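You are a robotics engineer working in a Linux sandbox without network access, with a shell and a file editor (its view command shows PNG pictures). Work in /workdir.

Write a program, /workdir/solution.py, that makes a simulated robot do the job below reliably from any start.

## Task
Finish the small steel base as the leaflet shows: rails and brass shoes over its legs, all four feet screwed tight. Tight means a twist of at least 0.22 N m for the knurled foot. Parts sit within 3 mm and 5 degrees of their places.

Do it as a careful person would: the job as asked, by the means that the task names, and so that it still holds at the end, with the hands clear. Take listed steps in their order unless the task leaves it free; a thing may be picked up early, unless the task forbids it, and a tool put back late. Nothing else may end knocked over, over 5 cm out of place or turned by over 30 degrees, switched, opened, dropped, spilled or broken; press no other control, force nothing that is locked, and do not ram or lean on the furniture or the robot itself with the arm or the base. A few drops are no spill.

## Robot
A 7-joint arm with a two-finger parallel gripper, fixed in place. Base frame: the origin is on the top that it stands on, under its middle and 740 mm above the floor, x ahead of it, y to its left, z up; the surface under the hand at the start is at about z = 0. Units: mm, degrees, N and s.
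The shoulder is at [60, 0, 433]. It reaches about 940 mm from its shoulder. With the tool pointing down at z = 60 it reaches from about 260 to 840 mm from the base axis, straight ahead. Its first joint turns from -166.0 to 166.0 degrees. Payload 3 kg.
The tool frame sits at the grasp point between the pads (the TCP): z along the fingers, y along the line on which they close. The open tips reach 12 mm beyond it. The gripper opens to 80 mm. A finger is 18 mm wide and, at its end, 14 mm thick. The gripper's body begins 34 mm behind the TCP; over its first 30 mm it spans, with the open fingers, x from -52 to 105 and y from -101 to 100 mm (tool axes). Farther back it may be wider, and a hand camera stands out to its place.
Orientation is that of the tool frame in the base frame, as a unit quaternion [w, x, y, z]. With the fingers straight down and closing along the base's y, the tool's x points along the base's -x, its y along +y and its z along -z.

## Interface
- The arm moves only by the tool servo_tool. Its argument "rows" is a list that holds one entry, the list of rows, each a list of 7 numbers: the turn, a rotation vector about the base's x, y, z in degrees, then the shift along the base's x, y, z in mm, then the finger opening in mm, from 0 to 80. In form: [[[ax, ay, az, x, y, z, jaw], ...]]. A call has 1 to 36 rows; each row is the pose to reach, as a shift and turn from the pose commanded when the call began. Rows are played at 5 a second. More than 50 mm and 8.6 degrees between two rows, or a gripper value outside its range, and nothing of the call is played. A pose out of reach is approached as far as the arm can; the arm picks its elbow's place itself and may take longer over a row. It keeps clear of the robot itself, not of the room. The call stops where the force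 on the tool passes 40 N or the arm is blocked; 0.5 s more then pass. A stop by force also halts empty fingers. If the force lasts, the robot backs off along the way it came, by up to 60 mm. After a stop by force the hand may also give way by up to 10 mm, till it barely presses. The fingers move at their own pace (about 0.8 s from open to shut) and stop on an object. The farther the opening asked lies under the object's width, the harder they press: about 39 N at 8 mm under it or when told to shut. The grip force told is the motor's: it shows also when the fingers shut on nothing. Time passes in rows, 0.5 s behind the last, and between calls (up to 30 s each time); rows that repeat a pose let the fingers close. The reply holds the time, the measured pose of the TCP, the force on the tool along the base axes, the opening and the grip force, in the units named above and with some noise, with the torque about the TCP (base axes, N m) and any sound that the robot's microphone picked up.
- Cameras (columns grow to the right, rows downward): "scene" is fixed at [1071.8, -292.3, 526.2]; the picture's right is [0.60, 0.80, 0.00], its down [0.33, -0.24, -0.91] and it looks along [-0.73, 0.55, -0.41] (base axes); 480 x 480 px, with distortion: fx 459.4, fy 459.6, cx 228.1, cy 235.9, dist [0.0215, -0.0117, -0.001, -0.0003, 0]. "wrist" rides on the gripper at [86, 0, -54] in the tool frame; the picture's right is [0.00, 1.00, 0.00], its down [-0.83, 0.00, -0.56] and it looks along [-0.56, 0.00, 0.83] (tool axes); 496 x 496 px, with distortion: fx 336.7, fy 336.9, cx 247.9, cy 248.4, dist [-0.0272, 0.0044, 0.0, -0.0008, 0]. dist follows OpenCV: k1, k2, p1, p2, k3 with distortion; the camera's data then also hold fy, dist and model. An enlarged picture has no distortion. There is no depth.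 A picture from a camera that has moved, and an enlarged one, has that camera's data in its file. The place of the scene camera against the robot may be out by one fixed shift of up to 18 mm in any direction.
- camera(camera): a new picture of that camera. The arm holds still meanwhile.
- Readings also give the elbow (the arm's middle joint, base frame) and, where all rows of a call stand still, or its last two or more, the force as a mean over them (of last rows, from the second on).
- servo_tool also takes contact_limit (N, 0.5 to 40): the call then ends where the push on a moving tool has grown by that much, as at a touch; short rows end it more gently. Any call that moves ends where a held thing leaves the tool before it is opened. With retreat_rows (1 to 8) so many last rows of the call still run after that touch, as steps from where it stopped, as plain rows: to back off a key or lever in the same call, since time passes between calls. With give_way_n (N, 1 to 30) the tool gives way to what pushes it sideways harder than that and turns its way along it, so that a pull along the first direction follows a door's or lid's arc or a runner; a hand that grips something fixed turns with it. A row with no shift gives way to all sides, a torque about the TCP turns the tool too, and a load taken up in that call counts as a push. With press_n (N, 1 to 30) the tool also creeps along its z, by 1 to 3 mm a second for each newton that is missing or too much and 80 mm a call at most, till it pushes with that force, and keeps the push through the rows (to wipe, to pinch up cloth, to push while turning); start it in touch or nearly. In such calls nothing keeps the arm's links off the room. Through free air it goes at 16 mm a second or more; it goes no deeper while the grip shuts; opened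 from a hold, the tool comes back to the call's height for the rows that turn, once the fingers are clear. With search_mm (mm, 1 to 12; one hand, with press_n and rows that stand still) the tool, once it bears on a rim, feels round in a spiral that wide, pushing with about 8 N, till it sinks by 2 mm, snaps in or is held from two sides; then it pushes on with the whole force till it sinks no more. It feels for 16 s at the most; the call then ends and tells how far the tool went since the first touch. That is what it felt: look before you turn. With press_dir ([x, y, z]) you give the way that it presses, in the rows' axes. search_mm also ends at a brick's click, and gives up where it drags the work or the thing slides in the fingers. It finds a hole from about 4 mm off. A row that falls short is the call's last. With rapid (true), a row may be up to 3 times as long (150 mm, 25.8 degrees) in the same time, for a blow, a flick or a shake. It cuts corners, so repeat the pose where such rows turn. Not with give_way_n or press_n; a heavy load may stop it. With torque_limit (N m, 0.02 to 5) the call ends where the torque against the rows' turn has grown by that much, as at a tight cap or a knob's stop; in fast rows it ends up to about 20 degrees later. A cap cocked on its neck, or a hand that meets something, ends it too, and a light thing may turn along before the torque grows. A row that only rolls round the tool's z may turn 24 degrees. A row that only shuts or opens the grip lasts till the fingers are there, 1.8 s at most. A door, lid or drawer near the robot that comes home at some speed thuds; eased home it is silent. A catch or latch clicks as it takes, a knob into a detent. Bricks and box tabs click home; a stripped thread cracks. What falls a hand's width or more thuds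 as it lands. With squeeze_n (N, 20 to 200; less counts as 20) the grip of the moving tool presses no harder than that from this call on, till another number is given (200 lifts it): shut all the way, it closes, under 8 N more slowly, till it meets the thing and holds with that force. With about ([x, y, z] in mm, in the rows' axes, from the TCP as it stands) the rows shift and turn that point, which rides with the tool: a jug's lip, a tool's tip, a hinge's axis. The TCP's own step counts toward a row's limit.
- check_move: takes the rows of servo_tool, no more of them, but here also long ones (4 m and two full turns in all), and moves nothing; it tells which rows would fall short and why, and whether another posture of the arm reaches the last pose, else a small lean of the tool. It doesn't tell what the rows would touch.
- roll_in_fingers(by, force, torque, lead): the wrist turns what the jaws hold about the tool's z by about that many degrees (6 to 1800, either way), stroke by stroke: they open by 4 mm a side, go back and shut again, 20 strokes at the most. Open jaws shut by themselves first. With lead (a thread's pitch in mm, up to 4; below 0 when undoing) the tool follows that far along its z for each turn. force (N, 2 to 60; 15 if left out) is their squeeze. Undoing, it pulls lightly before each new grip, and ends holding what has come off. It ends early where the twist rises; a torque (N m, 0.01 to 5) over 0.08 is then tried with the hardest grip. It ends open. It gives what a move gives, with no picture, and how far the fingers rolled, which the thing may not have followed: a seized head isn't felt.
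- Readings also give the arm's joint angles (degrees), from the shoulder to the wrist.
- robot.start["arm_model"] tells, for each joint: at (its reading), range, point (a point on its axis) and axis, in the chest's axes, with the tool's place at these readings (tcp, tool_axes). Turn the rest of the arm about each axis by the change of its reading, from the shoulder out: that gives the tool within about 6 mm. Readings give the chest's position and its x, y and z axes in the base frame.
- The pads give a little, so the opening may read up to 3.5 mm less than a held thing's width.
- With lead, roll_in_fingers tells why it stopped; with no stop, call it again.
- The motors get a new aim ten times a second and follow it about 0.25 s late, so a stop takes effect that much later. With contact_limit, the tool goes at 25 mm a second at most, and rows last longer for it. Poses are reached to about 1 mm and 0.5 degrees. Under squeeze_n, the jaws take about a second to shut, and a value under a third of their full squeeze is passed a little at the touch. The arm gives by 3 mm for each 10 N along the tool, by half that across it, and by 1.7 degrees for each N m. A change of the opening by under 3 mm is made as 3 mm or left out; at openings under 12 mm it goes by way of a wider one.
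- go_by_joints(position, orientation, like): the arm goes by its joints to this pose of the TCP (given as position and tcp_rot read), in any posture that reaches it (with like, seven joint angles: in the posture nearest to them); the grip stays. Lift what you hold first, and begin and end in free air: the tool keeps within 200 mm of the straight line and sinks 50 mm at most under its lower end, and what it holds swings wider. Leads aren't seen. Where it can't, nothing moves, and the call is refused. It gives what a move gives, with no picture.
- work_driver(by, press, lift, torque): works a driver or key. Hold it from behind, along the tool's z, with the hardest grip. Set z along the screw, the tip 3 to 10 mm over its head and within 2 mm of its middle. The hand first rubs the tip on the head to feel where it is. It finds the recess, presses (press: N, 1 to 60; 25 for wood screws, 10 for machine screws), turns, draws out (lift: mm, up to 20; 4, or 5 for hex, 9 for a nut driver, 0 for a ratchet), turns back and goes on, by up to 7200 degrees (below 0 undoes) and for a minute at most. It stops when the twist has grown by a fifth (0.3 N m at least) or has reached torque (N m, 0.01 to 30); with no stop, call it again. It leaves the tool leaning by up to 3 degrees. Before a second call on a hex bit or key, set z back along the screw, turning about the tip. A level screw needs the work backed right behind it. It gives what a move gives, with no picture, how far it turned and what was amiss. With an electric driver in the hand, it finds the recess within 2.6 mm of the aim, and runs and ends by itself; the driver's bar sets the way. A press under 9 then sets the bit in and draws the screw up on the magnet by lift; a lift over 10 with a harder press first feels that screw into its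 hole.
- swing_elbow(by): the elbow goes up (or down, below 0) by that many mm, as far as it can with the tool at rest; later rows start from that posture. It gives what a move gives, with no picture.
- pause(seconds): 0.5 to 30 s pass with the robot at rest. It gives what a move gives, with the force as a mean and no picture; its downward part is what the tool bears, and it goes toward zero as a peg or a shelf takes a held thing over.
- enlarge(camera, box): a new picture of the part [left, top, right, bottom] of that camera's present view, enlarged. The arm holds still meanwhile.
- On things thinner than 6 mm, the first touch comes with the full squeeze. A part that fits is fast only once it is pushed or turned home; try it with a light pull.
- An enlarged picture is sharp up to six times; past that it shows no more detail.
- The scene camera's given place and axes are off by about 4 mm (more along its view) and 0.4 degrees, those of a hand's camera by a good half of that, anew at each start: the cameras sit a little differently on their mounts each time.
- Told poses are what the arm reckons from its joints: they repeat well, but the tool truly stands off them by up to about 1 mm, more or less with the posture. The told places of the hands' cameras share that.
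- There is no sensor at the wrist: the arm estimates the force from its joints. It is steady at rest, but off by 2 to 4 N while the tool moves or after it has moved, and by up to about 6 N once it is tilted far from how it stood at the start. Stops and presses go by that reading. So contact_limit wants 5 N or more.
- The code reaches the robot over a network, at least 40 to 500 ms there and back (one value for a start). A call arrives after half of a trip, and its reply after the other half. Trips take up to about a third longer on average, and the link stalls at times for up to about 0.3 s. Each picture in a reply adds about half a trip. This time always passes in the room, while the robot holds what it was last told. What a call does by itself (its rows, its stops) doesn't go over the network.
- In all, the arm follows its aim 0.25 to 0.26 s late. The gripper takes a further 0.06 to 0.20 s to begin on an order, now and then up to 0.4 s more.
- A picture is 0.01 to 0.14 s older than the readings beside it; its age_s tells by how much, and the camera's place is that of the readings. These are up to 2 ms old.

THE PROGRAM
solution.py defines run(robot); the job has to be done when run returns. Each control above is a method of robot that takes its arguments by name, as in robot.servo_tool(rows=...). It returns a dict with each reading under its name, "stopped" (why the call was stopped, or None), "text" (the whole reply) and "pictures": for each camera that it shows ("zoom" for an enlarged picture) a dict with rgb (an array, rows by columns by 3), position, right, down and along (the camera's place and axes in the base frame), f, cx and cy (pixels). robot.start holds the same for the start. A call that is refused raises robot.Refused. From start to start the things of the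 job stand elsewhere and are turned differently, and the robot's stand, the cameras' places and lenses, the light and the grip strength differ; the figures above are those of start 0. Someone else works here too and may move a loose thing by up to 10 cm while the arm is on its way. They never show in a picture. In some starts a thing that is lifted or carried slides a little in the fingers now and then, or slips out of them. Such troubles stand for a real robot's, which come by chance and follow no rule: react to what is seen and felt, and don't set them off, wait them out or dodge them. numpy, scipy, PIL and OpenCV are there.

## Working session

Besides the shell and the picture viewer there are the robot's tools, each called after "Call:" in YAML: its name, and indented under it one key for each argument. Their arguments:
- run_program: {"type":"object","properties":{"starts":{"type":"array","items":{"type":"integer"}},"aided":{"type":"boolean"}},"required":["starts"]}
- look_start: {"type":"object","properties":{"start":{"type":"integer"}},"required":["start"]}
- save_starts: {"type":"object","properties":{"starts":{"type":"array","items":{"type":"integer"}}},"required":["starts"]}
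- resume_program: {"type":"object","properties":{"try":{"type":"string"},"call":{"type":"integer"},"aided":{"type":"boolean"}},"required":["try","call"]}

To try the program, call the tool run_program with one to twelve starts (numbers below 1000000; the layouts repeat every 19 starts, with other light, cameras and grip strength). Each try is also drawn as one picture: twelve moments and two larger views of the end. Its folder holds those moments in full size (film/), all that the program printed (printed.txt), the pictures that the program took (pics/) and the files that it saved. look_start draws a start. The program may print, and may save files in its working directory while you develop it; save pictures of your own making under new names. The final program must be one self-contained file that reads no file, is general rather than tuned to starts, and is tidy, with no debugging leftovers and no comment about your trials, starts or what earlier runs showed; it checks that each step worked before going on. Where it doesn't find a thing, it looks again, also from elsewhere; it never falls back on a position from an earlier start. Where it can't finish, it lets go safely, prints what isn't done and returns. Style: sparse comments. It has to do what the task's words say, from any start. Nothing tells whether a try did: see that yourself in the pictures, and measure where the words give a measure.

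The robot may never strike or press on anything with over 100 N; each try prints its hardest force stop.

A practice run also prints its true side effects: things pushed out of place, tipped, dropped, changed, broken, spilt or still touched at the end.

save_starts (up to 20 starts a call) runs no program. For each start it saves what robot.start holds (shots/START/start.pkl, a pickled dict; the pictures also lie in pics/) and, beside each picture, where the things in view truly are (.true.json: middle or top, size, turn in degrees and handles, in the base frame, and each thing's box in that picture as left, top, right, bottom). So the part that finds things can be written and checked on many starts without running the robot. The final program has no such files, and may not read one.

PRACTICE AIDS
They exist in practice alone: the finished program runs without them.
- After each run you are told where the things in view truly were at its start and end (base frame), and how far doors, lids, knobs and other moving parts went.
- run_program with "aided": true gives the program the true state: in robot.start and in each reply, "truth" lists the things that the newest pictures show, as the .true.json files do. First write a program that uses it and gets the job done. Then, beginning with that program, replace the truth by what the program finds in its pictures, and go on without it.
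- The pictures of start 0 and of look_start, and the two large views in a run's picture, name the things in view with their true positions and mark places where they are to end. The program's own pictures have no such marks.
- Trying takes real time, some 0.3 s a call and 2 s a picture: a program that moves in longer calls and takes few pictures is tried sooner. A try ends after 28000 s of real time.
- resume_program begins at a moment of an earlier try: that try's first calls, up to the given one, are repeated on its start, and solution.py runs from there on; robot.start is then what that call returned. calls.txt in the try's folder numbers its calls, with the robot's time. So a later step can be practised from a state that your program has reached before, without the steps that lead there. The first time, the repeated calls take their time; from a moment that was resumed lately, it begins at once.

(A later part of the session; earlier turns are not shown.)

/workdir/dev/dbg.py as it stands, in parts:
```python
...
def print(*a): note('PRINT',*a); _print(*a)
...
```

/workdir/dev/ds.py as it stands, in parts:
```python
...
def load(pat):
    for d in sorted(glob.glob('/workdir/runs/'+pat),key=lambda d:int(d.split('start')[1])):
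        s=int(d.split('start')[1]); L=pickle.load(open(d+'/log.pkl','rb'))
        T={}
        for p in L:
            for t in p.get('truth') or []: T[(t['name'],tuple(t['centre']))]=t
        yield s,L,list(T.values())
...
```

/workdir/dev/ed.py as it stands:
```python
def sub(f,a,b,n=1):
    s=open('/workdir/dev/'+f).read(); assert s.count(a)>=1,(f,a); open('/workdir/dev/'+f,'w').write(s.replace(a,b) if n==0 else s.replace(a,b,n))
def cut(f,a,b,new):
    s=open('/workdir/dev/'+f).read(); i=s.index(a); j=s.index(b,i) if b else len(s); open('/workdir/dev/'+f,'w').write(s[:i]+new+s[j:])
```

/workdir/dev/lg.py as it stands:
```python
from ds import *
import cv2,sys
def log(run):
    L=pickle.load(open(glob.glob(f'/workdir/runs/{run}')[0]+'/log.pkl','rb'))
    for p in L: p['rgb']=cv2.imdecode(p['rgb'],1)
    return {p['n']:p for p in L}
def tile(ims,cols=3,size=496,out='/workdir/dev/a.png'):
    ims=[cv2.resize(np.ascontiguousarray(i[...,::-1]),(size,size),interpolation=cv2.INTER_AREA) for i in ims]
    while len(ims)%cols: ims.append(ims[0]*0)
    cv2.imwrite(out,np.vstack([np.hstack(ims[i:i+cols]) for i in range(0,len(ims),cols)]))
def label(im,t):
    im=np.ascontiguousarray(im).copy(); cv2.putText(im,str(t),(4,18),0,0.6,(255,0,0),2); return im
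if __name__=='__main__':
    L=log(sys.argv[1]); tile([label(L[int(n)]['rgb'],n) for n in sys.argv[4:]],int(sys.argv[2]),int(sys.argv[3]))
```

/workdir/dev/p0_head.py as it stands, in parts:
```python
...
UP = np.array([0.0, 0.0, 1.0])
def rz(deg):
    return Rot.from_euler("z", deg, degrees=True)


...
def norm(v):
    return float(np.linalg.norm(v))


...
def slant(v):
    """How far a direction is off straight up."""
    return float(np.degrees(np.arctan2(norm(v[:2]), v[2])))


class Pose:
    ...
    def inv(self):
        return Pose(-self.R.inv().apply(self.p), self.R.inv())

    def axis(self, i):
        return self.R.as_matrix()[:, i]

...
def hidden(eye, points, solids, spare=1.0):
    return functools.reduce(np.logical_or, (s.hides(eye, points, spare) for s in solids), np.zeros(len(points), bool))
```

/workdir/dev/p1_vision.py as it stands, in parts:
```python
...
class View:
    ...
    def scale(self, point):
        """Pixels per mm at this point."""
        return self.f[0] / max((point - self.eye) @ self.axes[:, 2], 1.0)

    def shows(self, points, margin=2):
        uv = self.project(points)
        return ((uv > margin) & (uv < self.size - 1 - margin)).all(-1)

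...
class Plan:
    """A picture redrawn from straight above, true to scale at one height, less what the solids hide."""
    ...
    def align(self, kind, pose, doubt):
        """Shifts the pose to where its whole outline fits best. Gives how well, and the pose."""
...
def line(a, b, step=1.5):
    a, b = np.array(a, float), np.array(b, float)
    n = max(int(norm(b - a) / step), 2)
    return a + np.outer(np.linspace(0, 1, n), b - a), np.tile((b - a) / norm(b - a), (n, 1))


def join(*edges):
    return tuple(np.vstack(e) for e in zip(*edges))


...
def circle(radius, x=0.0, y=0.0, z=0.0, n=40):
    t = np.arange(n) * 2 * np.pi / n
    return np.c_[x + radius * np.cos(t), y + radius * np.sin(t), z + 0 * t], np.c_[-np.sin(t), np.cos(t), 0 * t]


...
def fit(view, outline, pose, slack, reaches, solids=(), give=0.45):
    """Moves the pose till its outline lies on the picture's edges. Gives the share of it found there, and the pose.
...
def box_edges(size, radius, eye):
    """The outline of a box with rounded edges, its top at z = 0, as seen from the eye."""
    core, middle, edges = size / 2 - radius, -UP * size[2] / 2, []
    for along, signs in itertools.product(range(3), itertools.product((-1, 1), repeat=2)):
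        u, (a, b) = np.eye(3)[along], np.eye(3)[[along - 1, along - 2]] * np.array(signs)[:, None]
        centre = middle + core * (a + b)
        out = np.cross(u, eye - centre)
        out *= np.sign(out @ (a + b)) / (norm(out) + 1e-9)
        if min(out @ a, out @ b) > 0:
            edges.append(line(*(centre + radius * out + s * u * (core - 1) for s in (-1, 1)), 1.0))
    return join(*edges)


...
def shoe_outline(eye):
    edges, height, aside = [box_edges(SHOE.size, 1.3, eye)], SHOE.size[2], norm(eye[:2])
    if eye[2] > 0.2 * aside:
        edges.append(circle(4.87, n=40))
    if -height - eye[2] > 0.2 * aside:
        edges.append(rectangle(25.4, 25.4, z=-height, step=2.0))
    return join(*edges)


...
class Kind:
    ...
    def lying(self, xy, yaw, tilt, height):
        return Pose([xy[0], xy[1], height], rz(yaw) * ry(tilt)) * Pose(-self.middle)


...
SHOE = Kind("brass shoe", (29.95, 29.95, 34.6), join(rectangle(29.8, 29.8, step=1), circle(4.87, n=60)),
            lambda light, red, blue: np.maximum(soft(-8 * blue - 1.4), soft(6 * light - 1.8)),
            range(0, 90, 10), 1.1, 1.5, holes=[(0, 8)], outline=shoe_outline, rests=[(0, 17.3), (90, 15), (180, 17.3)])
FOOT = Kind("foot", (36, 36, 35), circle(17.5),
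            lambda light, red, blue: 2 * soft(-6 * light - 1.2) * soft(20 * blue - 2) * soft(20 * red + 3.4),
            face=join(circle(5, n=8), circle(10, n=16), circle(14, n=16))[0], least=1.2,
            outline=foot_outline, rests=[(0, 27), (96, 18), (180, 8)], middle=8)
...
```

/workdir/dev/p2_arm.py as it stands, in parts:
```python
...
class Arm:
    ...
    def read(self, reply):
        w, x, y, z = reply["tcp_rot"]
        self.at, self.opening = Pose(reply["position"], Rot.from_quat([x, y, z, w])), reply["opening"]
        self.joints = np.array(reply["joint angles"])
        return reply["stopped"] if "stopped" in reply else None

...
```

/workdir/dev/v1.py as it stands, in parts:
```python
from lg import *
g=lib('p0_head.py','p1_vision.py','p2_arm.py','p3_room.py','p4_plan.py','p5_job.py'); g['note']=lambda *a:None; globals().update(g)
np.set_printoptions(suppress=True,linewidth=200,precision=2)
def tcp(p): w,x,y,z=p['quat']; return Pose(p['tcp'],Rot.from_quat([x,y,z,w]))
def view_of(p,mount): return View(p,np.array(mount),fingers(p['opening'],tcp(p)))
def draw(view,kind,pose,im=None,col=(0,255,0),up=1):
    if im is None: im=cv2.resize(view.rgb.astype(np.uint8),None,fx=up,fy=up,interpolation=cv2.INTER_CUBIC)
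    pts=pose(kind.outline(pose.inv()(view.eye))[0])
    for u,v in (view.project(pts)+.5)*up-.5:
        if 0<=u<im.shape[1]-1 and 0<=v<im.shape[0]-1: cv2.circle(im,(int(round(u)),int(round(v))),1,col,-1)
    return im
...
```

```bash
cd /workdir/dev; python3 - <<'E'
from ed import *
f='p1_vision.py'
sub(f,'''    """The outline of a box with rounded edges, its top at z = 0, as seen from the eye."""''','''    """The edges of a box with rounded edges, its top at z = 0, as seen from the eye."""''')
sub(f,'''        if min(out @ a, out @ b) > 0:
            edges.append(line(*(centre + radius * out + s * u * (core - 1) for s in (-1, 1)), 1.0))
''','''        faces = [side for side in (a, b) if (eye - centre) @ side > radius]
        if len(faces) == 2:
            front = max(faces, key=lambda side: (eye - centre) @ side)
            out = (a + b + front) / np.sqrt(5)
        if faces:
            points, tangents = line(*(centre + radius * out + s * u * (core - 1) for s in (-1, 1)), 1.0)
            edges.append((points, tangents * (0.5 if len(faces) == 2 or (eye - centre) @ faces[0] < 0.5 * norm(eye) else 1)))
''')
sub(f,'edges.append(circle(4.87, n=40))','edges.append(circle(4.87, n=60))')
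E
cat > v4.py <<'E'
from v1 import *
L=log('015_start4'); M=[-0.07,-0.21,0.05,0.62,-1.33,-4.63]; ims=[]
def states(view,mid,kind):
    plan=Plan(view,mid,55,1.0); o=[]
    for tilt,height in kind.rests:
        yaws=range(0,360,15) if 0<tilt<180 else range(0,90,10) if kind is SHOE else [0]
        sc,start=max((plan.align(kind,kind.lying(mid,y,tilt,height),16) for y in yaws),key=lambda a:a[0])
        upward=np.abs(start.R.inv().apply(UP))
        share,found=fit(view,kind.outline,start,(*(3-2*upward),*(4*upward if kind is SHOE else (4,4,0))),(2.5,1.2,.7),give=.7)
        o.append(f'{tilt}: {sc:.2f} {share:.2f}')
    return o
seen=set()
for n,p in L.items():
    view=view_of(p,M)
    if n>400: break
    for t in p['truth']:
        K={'bras':SHOE,'knur':FOOT}.get(t['name'][:4]); mid=np.array(t['centre'],float)+(K is FOOT)*9*UP
        if K and view.shows(mid[None],60)[0] and view.scale(mid)>1.3:
            key=(tuple(mid),tuple((view.eye//60)),round(view.scale(mid)))
            if key in seen or hidden(view.eye,mid[None],view.fingers,15)[0]: continue
            seen.add(key); print(n,K.name,mid,round(view.scale(mid),1),round(slant(view.eye-mid)),states(view,mid,K))
E
python3 v4.py | head -50; ls -la ../runs/012_start4/; head -30 ../runs/012_start4/printed.txt
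```

```text
51 brass shoe [567. 165.  17.] 1.5 5 ['0: 0.73 0.84', '90: 0.55 0.52', '180: 0.63 0.69']
54 brass shoe [567. 165.  17.] 2.6 5 ['0: 0.79 0.91', '90: 0.61 0.53', '180: 0.69 0.66']
54 brass shoe [508. 173.  17.] 2.6 1 ['0: 0.83 0.82', '90: 0.68 0.58', '180: 0.74 0.58']
55 foot [573. 244.  27.] 2.6 9 ['0: 0.84 0.99', '96: 0.30 0.21', '180: 0.50 0.62']
56 brass shoe [576. 300.  17.] 2.6 12 ['0: 0.79 0.82', '90: 0.70 0.50', '180: 0.67 0.55']
57 brass shoe [450. 289.  17.] 2.6 10 ['0: 0.77 0.81', '90: 0.66 0.49', '180: 0.67 0.57']
64 brass shoe [567. 165.  17.] 2.6 13 ['0: 0.77 0.86', '90: 0.69 0.51', '180: 0.67 0.61']
64 brass shoe [508. 173.  17.] 2.6 17 ['0: 0.74 0.84', '90: 0.61 0.50', '180: 0.65 0.69']
65 foot [573. 244.  27.] 2.6 15 ['0: 0.84 0.94', '96: 0.28 0.38', '180: 0.47 0.61']
total 30088
drwxr-xr-x  4 agent agent     4096 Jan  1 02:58 .
drwxr-xr-x 31 agent agent     4096 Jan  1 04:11 ..
-rw-r--r--  1 agent agent     1785 Jan  1  1970 calls.txt
drwxr-xr-x  2 agent agent     4096 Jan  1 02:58 film
-rw-r--r--  1 agent agent  1106855 Jan  1  1970 film.png
-rw-r--r--  1 agent agent 29619435 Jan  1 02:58 log.pkl
drwxr-xr-x  2 agent agent     4096 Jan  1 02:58 pics
-rw-r--r--  1 agent agent     1498 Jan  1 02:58 printed.txt
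-rw-r--r--  1 agent agent    32744 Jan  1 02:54 solution.py
-rw-r--r--  1 agent agent    19720 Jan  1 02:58 spy.txt
calib 9 [ -0.14  -0.13   0.06   0.43  -1.66  -4.73 624.61 105.72 139.54] rms 0.08
base [499.35  25.77 140.  ] -0.004 [[0.01, -0.0], [0.06, -0.07], [0.02, 0.03], [-0.09, 0.05]]
truth [450.  289.   34.5] [25.  0.  0.]
fit 1.00 [449.98 289.81  33.  ] [25.07  0.    0.  ]
shut [450.2, 290.1, 26.2] F [-0.2, 0.6, -0.4] M [-0.27, -0.02, -0.11] jaw 30.0 35.9 
expected [ 0.32 -0.16 -6.8 ] [-0.25  0.03  0.11]
lifted 1.00 [-0.29  0.63 -6.73] [-0.02  0.94 -0.03]
ring [-0.19 -0.06 -0.14]
over [ 0.4  -0.17 38.03] [ 0.13 -0.1  -0.08]
   in [625.2, 105.6, 133.7] F [-1.0, 0.4, 3.8] M [-0.08, -0.29, 0.08] jaw 30.0 35.4 
   in slot [0.6  0.53 0.63] [ 0.02 -0.1  -0.08]
truth [299. 295.  35.] [50.96  0.    0.  ]
fit 0.98 [298.72 295.17  34.29] [50.96  0.02  0.11]
shut [299.4, 295.2, 30.5] F [-1.3, 1.7, 1.3] M [-0.37, -0.26, -0.03] jaw 34.2 35.7 
expected [ 0.45  0.51 -3.79] [-0.03 -0.    0.  ]
lifted 1.00 [-0.99  0.77 -3.28] [-0.03 -0.32  0.18]
over [ 0.3   0.67 41.03] [-0.08  0.11 -0.11]
   in [624.8, 105.9, 163.7] F [-0.5, 1.8, 1.7] M [-0.09, -0.13, 0.01] jaw 34.2 36.0 stopped in row 11: the force on the tool
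   in slot [ 0.2   0.97 27.63] [-0.08  0.11 -0.  ]
roll [624.6, 106.2, 159.3] F [-1.2, 0.3, 0.0] M [-0.36, 0.05, -0.08] jaw 52.4 0.0 
   226.8 1030.0 7 None [] [ 1.3  0.3 23.2]
roll [624.5, 107.1, 157.2] F [-0.4, 2.0, -2.2] M [-0.29, -0.06, -0.06] jaw 52.6 0.0 the twist at the wrist rose to the torqu
   286.0 534.0 6 the twist at the wrist rose to the torque asked for [] [-0.5  1.8 21.1]
```

```bash
cd /workdir/dev; cat > v5.py <<'E'
from v1 import *
for run in ('012_start4','012_start9','012_start18'):
    LL=pickle.load(open(f'/workdir/runs/{run}/log.pkl','rb'))
    M=[float(x) for x in open(f'/workdir/runs/{run}/printed.txt').read().split('[')[1].split()[:6]]
    for p in LL:
        if p.get('opening',80)<40 and p.get('truth'):
            view=view_of(p,M); T=tcp(p)
            t=min(p['truth'],key=lambda t:norm(np.array(t['centre'])-T.p))
            K={'bras':SHOE,'knur':FOOT}.get(t['name'][:4])
            if not K: continue
            P=Pose(np.array(t['centre'])+UP*17.4,rz(T.yaw))
            if not view.shows(P.p[None],60)[0]: continue
            o=[]
            for d in ([0,0,0],[2,0,0],[-2,0,0],[0,0,2],[4,0,0],[0,0,5]):
                s,F=fit(view,K.outline,P*Pose(d),(3,1.5,3,1.5,3,1) if K is SHOE else (3,3,3,3,3,0),(3,1.5,.8,.5)); o.append((s,F))
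            print(run,p['n'],K.name,round(view.scale(P.p),1),' '.join(f'{s:.2f}' for s,F in o),(T.inv()*o[0][1]).p,round(slant(o[0][1].axis(2)),1),np.round([norm(F.p-o[0][1].p) for s,F in o],1))
E
python3 v5.py
```

```text
Traceback (most recent call last):
  File "/workdir/dev/v5.py", line 4, in <module>
    M=[float(x) for x in open(f'/workdir/runs/{run}/printed.txt').read().split('[')[1].split()[:6]]
       ~~~~~^^^
ValueError: could not convert string to float: '"run"](Robot())'
```

```bash
cd /workdir/dev; sed -i "s/M=\[float(x) for x in open(f'\/workdir\/runs\/{run}\/printed.txt').read().split('\[')/M=[float(x) for x in open(f'\/workdir\/runs\/{run}\/printed.txt').read().split('calib')[-1].split('[')/; s/,'012_start18')/)/" v5.py; python3 v5.py
```

```text
(no output)
```

```bash
cd /workdir/dev; python3 -c "
from v1 import *
LL=pickle.load(open('/workdir/runs/012_start4/log.pkl','rb'))
for p in LL[-22:]: print(p['n'],p.get('tag'),p.get('opening'),bool(p.get('truth')),p.get('tcp'),[k for k in p if k not in ('rgb','position','right','down','along','f','cx','cy')])" | cut -c1-220
```

```text
37 shoe None True [450.0, 288.9, 97.1] ['age_s', 'n', 'tag', 'truth', 'tcp', 'quat', 'mount', 'P']
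39 shoe None True [504.8, 314.5, 97.4] ['age_s', 'n', 'tag', 'truth', 'tcp', 'quat', 'mount', 'P']
41 shoe None True [418.4, 274.3, 97.8] ['age_s', 'n', 'tag', 'truth', 'tcp', 'quat', 'mount', 'P']
43 shoe None True [449.2, 338.2, 97.3] ['age_s', 'n', 'tag', 'truth', 'tcp', 'quat', 'mount', 'P']
45 shoe None True [487.3, 256.9, 97.5] ['age_s', 'n', 'tag', 'truth', 'tcp', 'quat', 'mount', 'P']
47 shoe None True [450.0, 289.2, 67.3] ['age_s', 'n', 'tag', 'truth', 'tcp', 'quat', 'mount', 'P']
49 shoe None True [450.3, 290.1, 26.2] ['age_s', 'n', 'tag', 'truth', 'tcp', 'quat', 'mount', 'P']
52 lifted None True [450.2, 290.0, 226.1] ['age_s', 'n', 'tag', 'truth', 'tcp', 'quat', 'fit', 'mount']
55 zoom None True [684.6, 105.6, 201.8] ['age_s', 'n', 'tag', 'truth', 'tcp', 'quat']
57 zoom None True [624.4, 105.1, 201.1] ['age_s', 'n', 'tag', 'truth', 'tcp', 'quat']
64 foot None True [299.1, 295.3, 101.0] ['age_s', 'n', 'tag', 'truth', 'tcp', 'quat', 'mount', 'P']
66 foot None True [336.9, 341.5, 101.6] ['age_s', 'n', 'tag', 'truth', 'tcp', 'quat', 'mount', 'P']
68 foot None True [277.0, 267.7, 101.2] ['age_s', 'n', 'tag', 'truth', 'tcp', 'quat', 'mount', 'P']
70 foot None True [276.8, 339.0, 101.1] ['age_s', 'n', 'tag', 'truth', 'tcp', 'quat', 'mount', 'P']
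72 foot None True [346.4, 282.6, 101.0] ['age_s', 'n', 'tag', 'truth', 'tcp', 'quat', 'mount', 'P']
74 foot None True [299.4, 294.6, 71.5] ['age_s', 'n', 'tag', 'truth', 'tcp', 'quat', 'mount', 'P']
76 foot None True [299.4, 295.2, 30.4] ['age_s', 'n', 'tag', 'truth', 'tcp', 'quat', 'mount', 'P']
79 lifted None True [299.0, 295.3, 230.5] ['age_s', 'n', 'tag', 'truth', 'tcp', 'quat', 'fit', 'mount']
83 zoom None True [624.8, 105.9, 163.7] ['age_s', 'n', 'tag', 'truth', 'tcp', 'quat']
85 zoom None True [624.6, 106.2, 159.3] ['age_s', 'n', 'tag', 'truth', 'tcp', 'quat']
87 zoom None True [624.5, 107.1, 157.2] ['age_s', 'n', 'tag', 'truth', 'tcp', 'quat']
89 zoom None True [624.3, 106.7, 217.0] ['age_s', 'n', 'tag', 'truth', 'tcp', 'quat']
```

```bash
cd /workdir/dev; cat > v5.py <<'E'
from v1 import *
ims=[]
for run in ('012_start4','012_start9'):
    LL=pickle.load(open(f'/workdir/runs/{run}/log.pkl','rb'))
    for p in LL:
        if p['tag'] in('lifted','shoe','foot') and 'mount' in p:
            T=tcp(p); t=min(p['truth'],key=lambda t:norm(np.array(t['centre'])-T.p))
            K={'bras':SHOE,'knur':FOOT}.get(t['name'][:4])
            if not K or t['tilt']>10: continue
            p['opening']=K.size[1] if p['tag']=='lifted' else 50; view=view_of(p,p['mount'])
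            P=Pose(np.array(t['centre'])+UP*17.4,rz(T.yaw if p['tag']=='lifted' else t['yaw']))
            o=[]
            for d in ([0,0,0],[2,0,0],[-2,0,0],[0,0,2],[4,0,0],[0,0,5]):
                s,F=fit(view,K.outline,P*Pose(d),(3,1.5,3,1.5,3,1) if K is SHOE else (3,3,3,3,3,0),(3,1.5,.8,.5)); o.append((s,F))
            print(run,p['n'],p['tag'],K.name,round(view.scale(P.p),1),' '.join(f'{s:.2f}' for s,F in o),(T.inv()*o[0][1]).p if p['tag']=='lifted' else o[0][1].p-P.p,round(slant(o[0][1].axis(2)),1),np.round([norm(F.p-o[0][1].p) for s,F in o],1))
            if p['tag']=='lifted': ims.append(draw(view,K,o[0][1],up=2))
tile(ims,3,600)
E
python3 v5.py
```

```text
012_start4 37 shoe brass shoe 8.4 0.93 0.93 0.93 0.92 0.19 0.21 [-0.08  0.84 -1.22] 0.6 [0.  0.  0.  0.  5.2 3.1]
012_start4 39 shoe brass shoe 8.5 0.91 0.95 0.91 0.90 0.10 0.86 [-0.56  0.68 -0.47] 0.9 [0.  0.5 0.  0.1 5.1 0.3]
012_start4 41 shoe brass shoe 8.3 0.93 0.93 0.94 0.93 0.17 0.15 [-0.08  0.87 -0.72] 0.1 [0.  0.  0.  0.  3.9 3.6]
012_start4 43 shoe brass shoe 8.4 0.94 0.94 0.94 0.94 0.20 0.18 [-0.73  0.65 -0.39] 0.1 [0.  0.  0.  0.  5.2 5.6]
012_start4 45 shoe brass shoe 8.4 0.84 0.83 0.85 0.83 0.21 0.83 [-0.41  0.75 -0.85] 0.2 [0.  0.  0.1 0.1 4.5 0.1]
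012_start4 47 shoe brass shoe 8.5 0.93 0.95 0.93 0.93 0.17 0.26 [-0.47  0.62 -0.85] 0.5 [0.  0.  0.  0.  5.1 7.9]
012_start4 49 shoe brass shoe 8.7 0.82 0.82 0.83 0.82 0.25 0.35 [-0.8   0.55 -0.57] 0.1 [0.  0.  0.  0.  3.8 4.5]
012_start4 52 lifted brass shoe 8.8 0.98 0.98 0.98 0.98 0.97 0.40 [ 0.81  0.68 -7.76] 0.2 [0.  0.  0.  0.  0.  4.6]
012_start4 64 foot foot 8.5 0.97 0.97 0.97 0.97 0.97 0.97 [-0.61  0.21 -0.4 ] 1.7 [0.  0.1 0.2 0.2 0.1 0.7]
012_start4 66 foot foot 8.5 0.99 0.99 0.99 0.99 0.69 0.99 [-0.21  0.12 -0.53] 1.1 [0.  0.2 0.  0.2 4.5 0.3]
012_start4 68 foot foot 8.4 0.97 0.99 0.97 0.97 0.97 0.27 [-0.82 -0.02 -0.45] 1.1 [0.  0.8 0.1 0.1 1.4 5.4]
012_start4 70 foot foot 8.4 0.97 0.97 0.97 0.97 0.97 0.97 [-0.5   0.36 -0.27] 2.3 [0.  0.  0.  0.2 0.  0.3]
012_start4 72 foot foot 8.4 0.94 0.94 0.94 0.93 0.62 0.93 [ 0.06  0.17 -0.83] 0.9 [0.  0.  0.  0.1 3.6 0.6]
012_start4 74 foot foot 8.6 0.97 0.97 0.97 0.97 0.97 0.97 [-0.47  0.29 -0.88] 1.2 [0.  0.1 0.1 0.1 0.1 0.8]
012_start4 76 foot foot 8.8 0.96 0.95 0.95 0.96 0.95 0.26 [-0.41  0.6  -0.94] 0.6 [0.  0.  0.1 0.  0.1 6.7]
012_start4 79 lifted foot 8.8 0.92 0.95 0.92 0.52 0.92 0.32 [ 0.21  0.9  -3.88] 0.3 [0.  0.  0.  5.5 0.1 5. ]
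012_start9 37 shoe brass shoe 8.5 0.96 0.96 0.96 0.96 0.05 0.04 [-0.54  0.97 -1.49] 0.5 [0.  0.  0.  0.1 5.9 4.7]
012_start9 39 shoe brass shoe 8.5 0.78 0.16 0.74 0.76 0.20 0.63 [-0.83  1.06 -3.15] 0.5 [0.  2.8 0.1 0.4 4.1 0.6]
012_start9 41 shoe brass shoe 8.4 0.85 0.86 0.86 0.86 0.05 0.23 [-0.63  0.82 -1.28] 0.2 [0.  0.  0.1 0.1 4.2 7.1]
012_start9 43 shoe brass shoe 8.4 0.91 0.91 0.91 0.91 0.10 0.16 [-1.07  0.89 -0.81] 0.1 [0.  0.  0.  0.  4.9 4.5]
012_start9 45 shoe brass shoe 8.5 0.92 0.92 0.92 0.92 0.05 0.92 [-0.86  0.95 -1.08] 0.3 [0.  0.  0.  0.  4.9 0.1]
012_start9 47 shoe brass shoe 8.6 0.89 0.90 0.89 0.90 0.20 0.19 [-0.87  1.05 -1.34] 0.3 [0.  0.  0.  0.  6.6 6.8]
012_start9 49 shoe brass shoe 8.8 0.67 0.66 0.66 0.32 0.30 0.08 [-0.99  1.07 -0.98] 0.2 [0.  0.  0.  4.3 4.1 7.1]
012_start9 52 lifted brass shoe 9.0 0.87 0.87 0.43 0.48 0.88 0.24 [ 0.69  0.87 -8.19] 0.4 [0.  0.1 0.8 4.2 0.1 7.2]
012_start9 66 foot foot 8.5 0.99 0.99 0.99 0.99 0.99 0.99 [-0.53  0.65 -0.83] 1.5 [0.  0.1 0.  0.2 0.1 0.3]
012_start9 68 foot foot 8.6 0.87 0.85 0.87 0.85 0.85 0.85 [-0.32  0.79 -1.62] 0.8 [0.  0.3 0.1 0.2 0.3 0.6]
012_start9 70 foot foot 8.5 0.99 0.99 0.99 0.97 0.97 0.09 [-0.44  0.74 -1.15] 0.0 [0.  0.4 0.3 0.8 0.8 5.3]
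012_start9 72 foot foot 8.4 0.97 0.97 0.97 0.97 0.97 0.97 [-0.77  0.57 -1.03] 1.6 [0.  0.1 0.2 0.1 0.1 0.7]
012_start9 74 foot foot 8.5 0.97 0.97 0.97 0.97 0.97 0.97 [-0.61  0.48 -0.91] 1.5 [0.  0.1 0.1 0.  0.2 0.3]
012_start9 76 foot foot 8.6 0.99 0.99 0.99 0.99 0.99 0.13 [-0.73  0.82 -0.99] 0.9 [0.  0.  0.1 0.2 0.2 3.6]
012_start9 78 foot foot 8.8 0.94 0.94 0.95 0.94 0.93 0.14 [-0.61  0.89 -1.32] 0.1 [0.  0.  0.1 0.  0.1 7. ]
012_start9 81 lifted foot 8.8 0.76 0.76 0.76 0.65 0.76 0.21 [-0.04  1.06 -4.08] 0.0 [0.  0.  0.  4.9 0.1 5.3]
```

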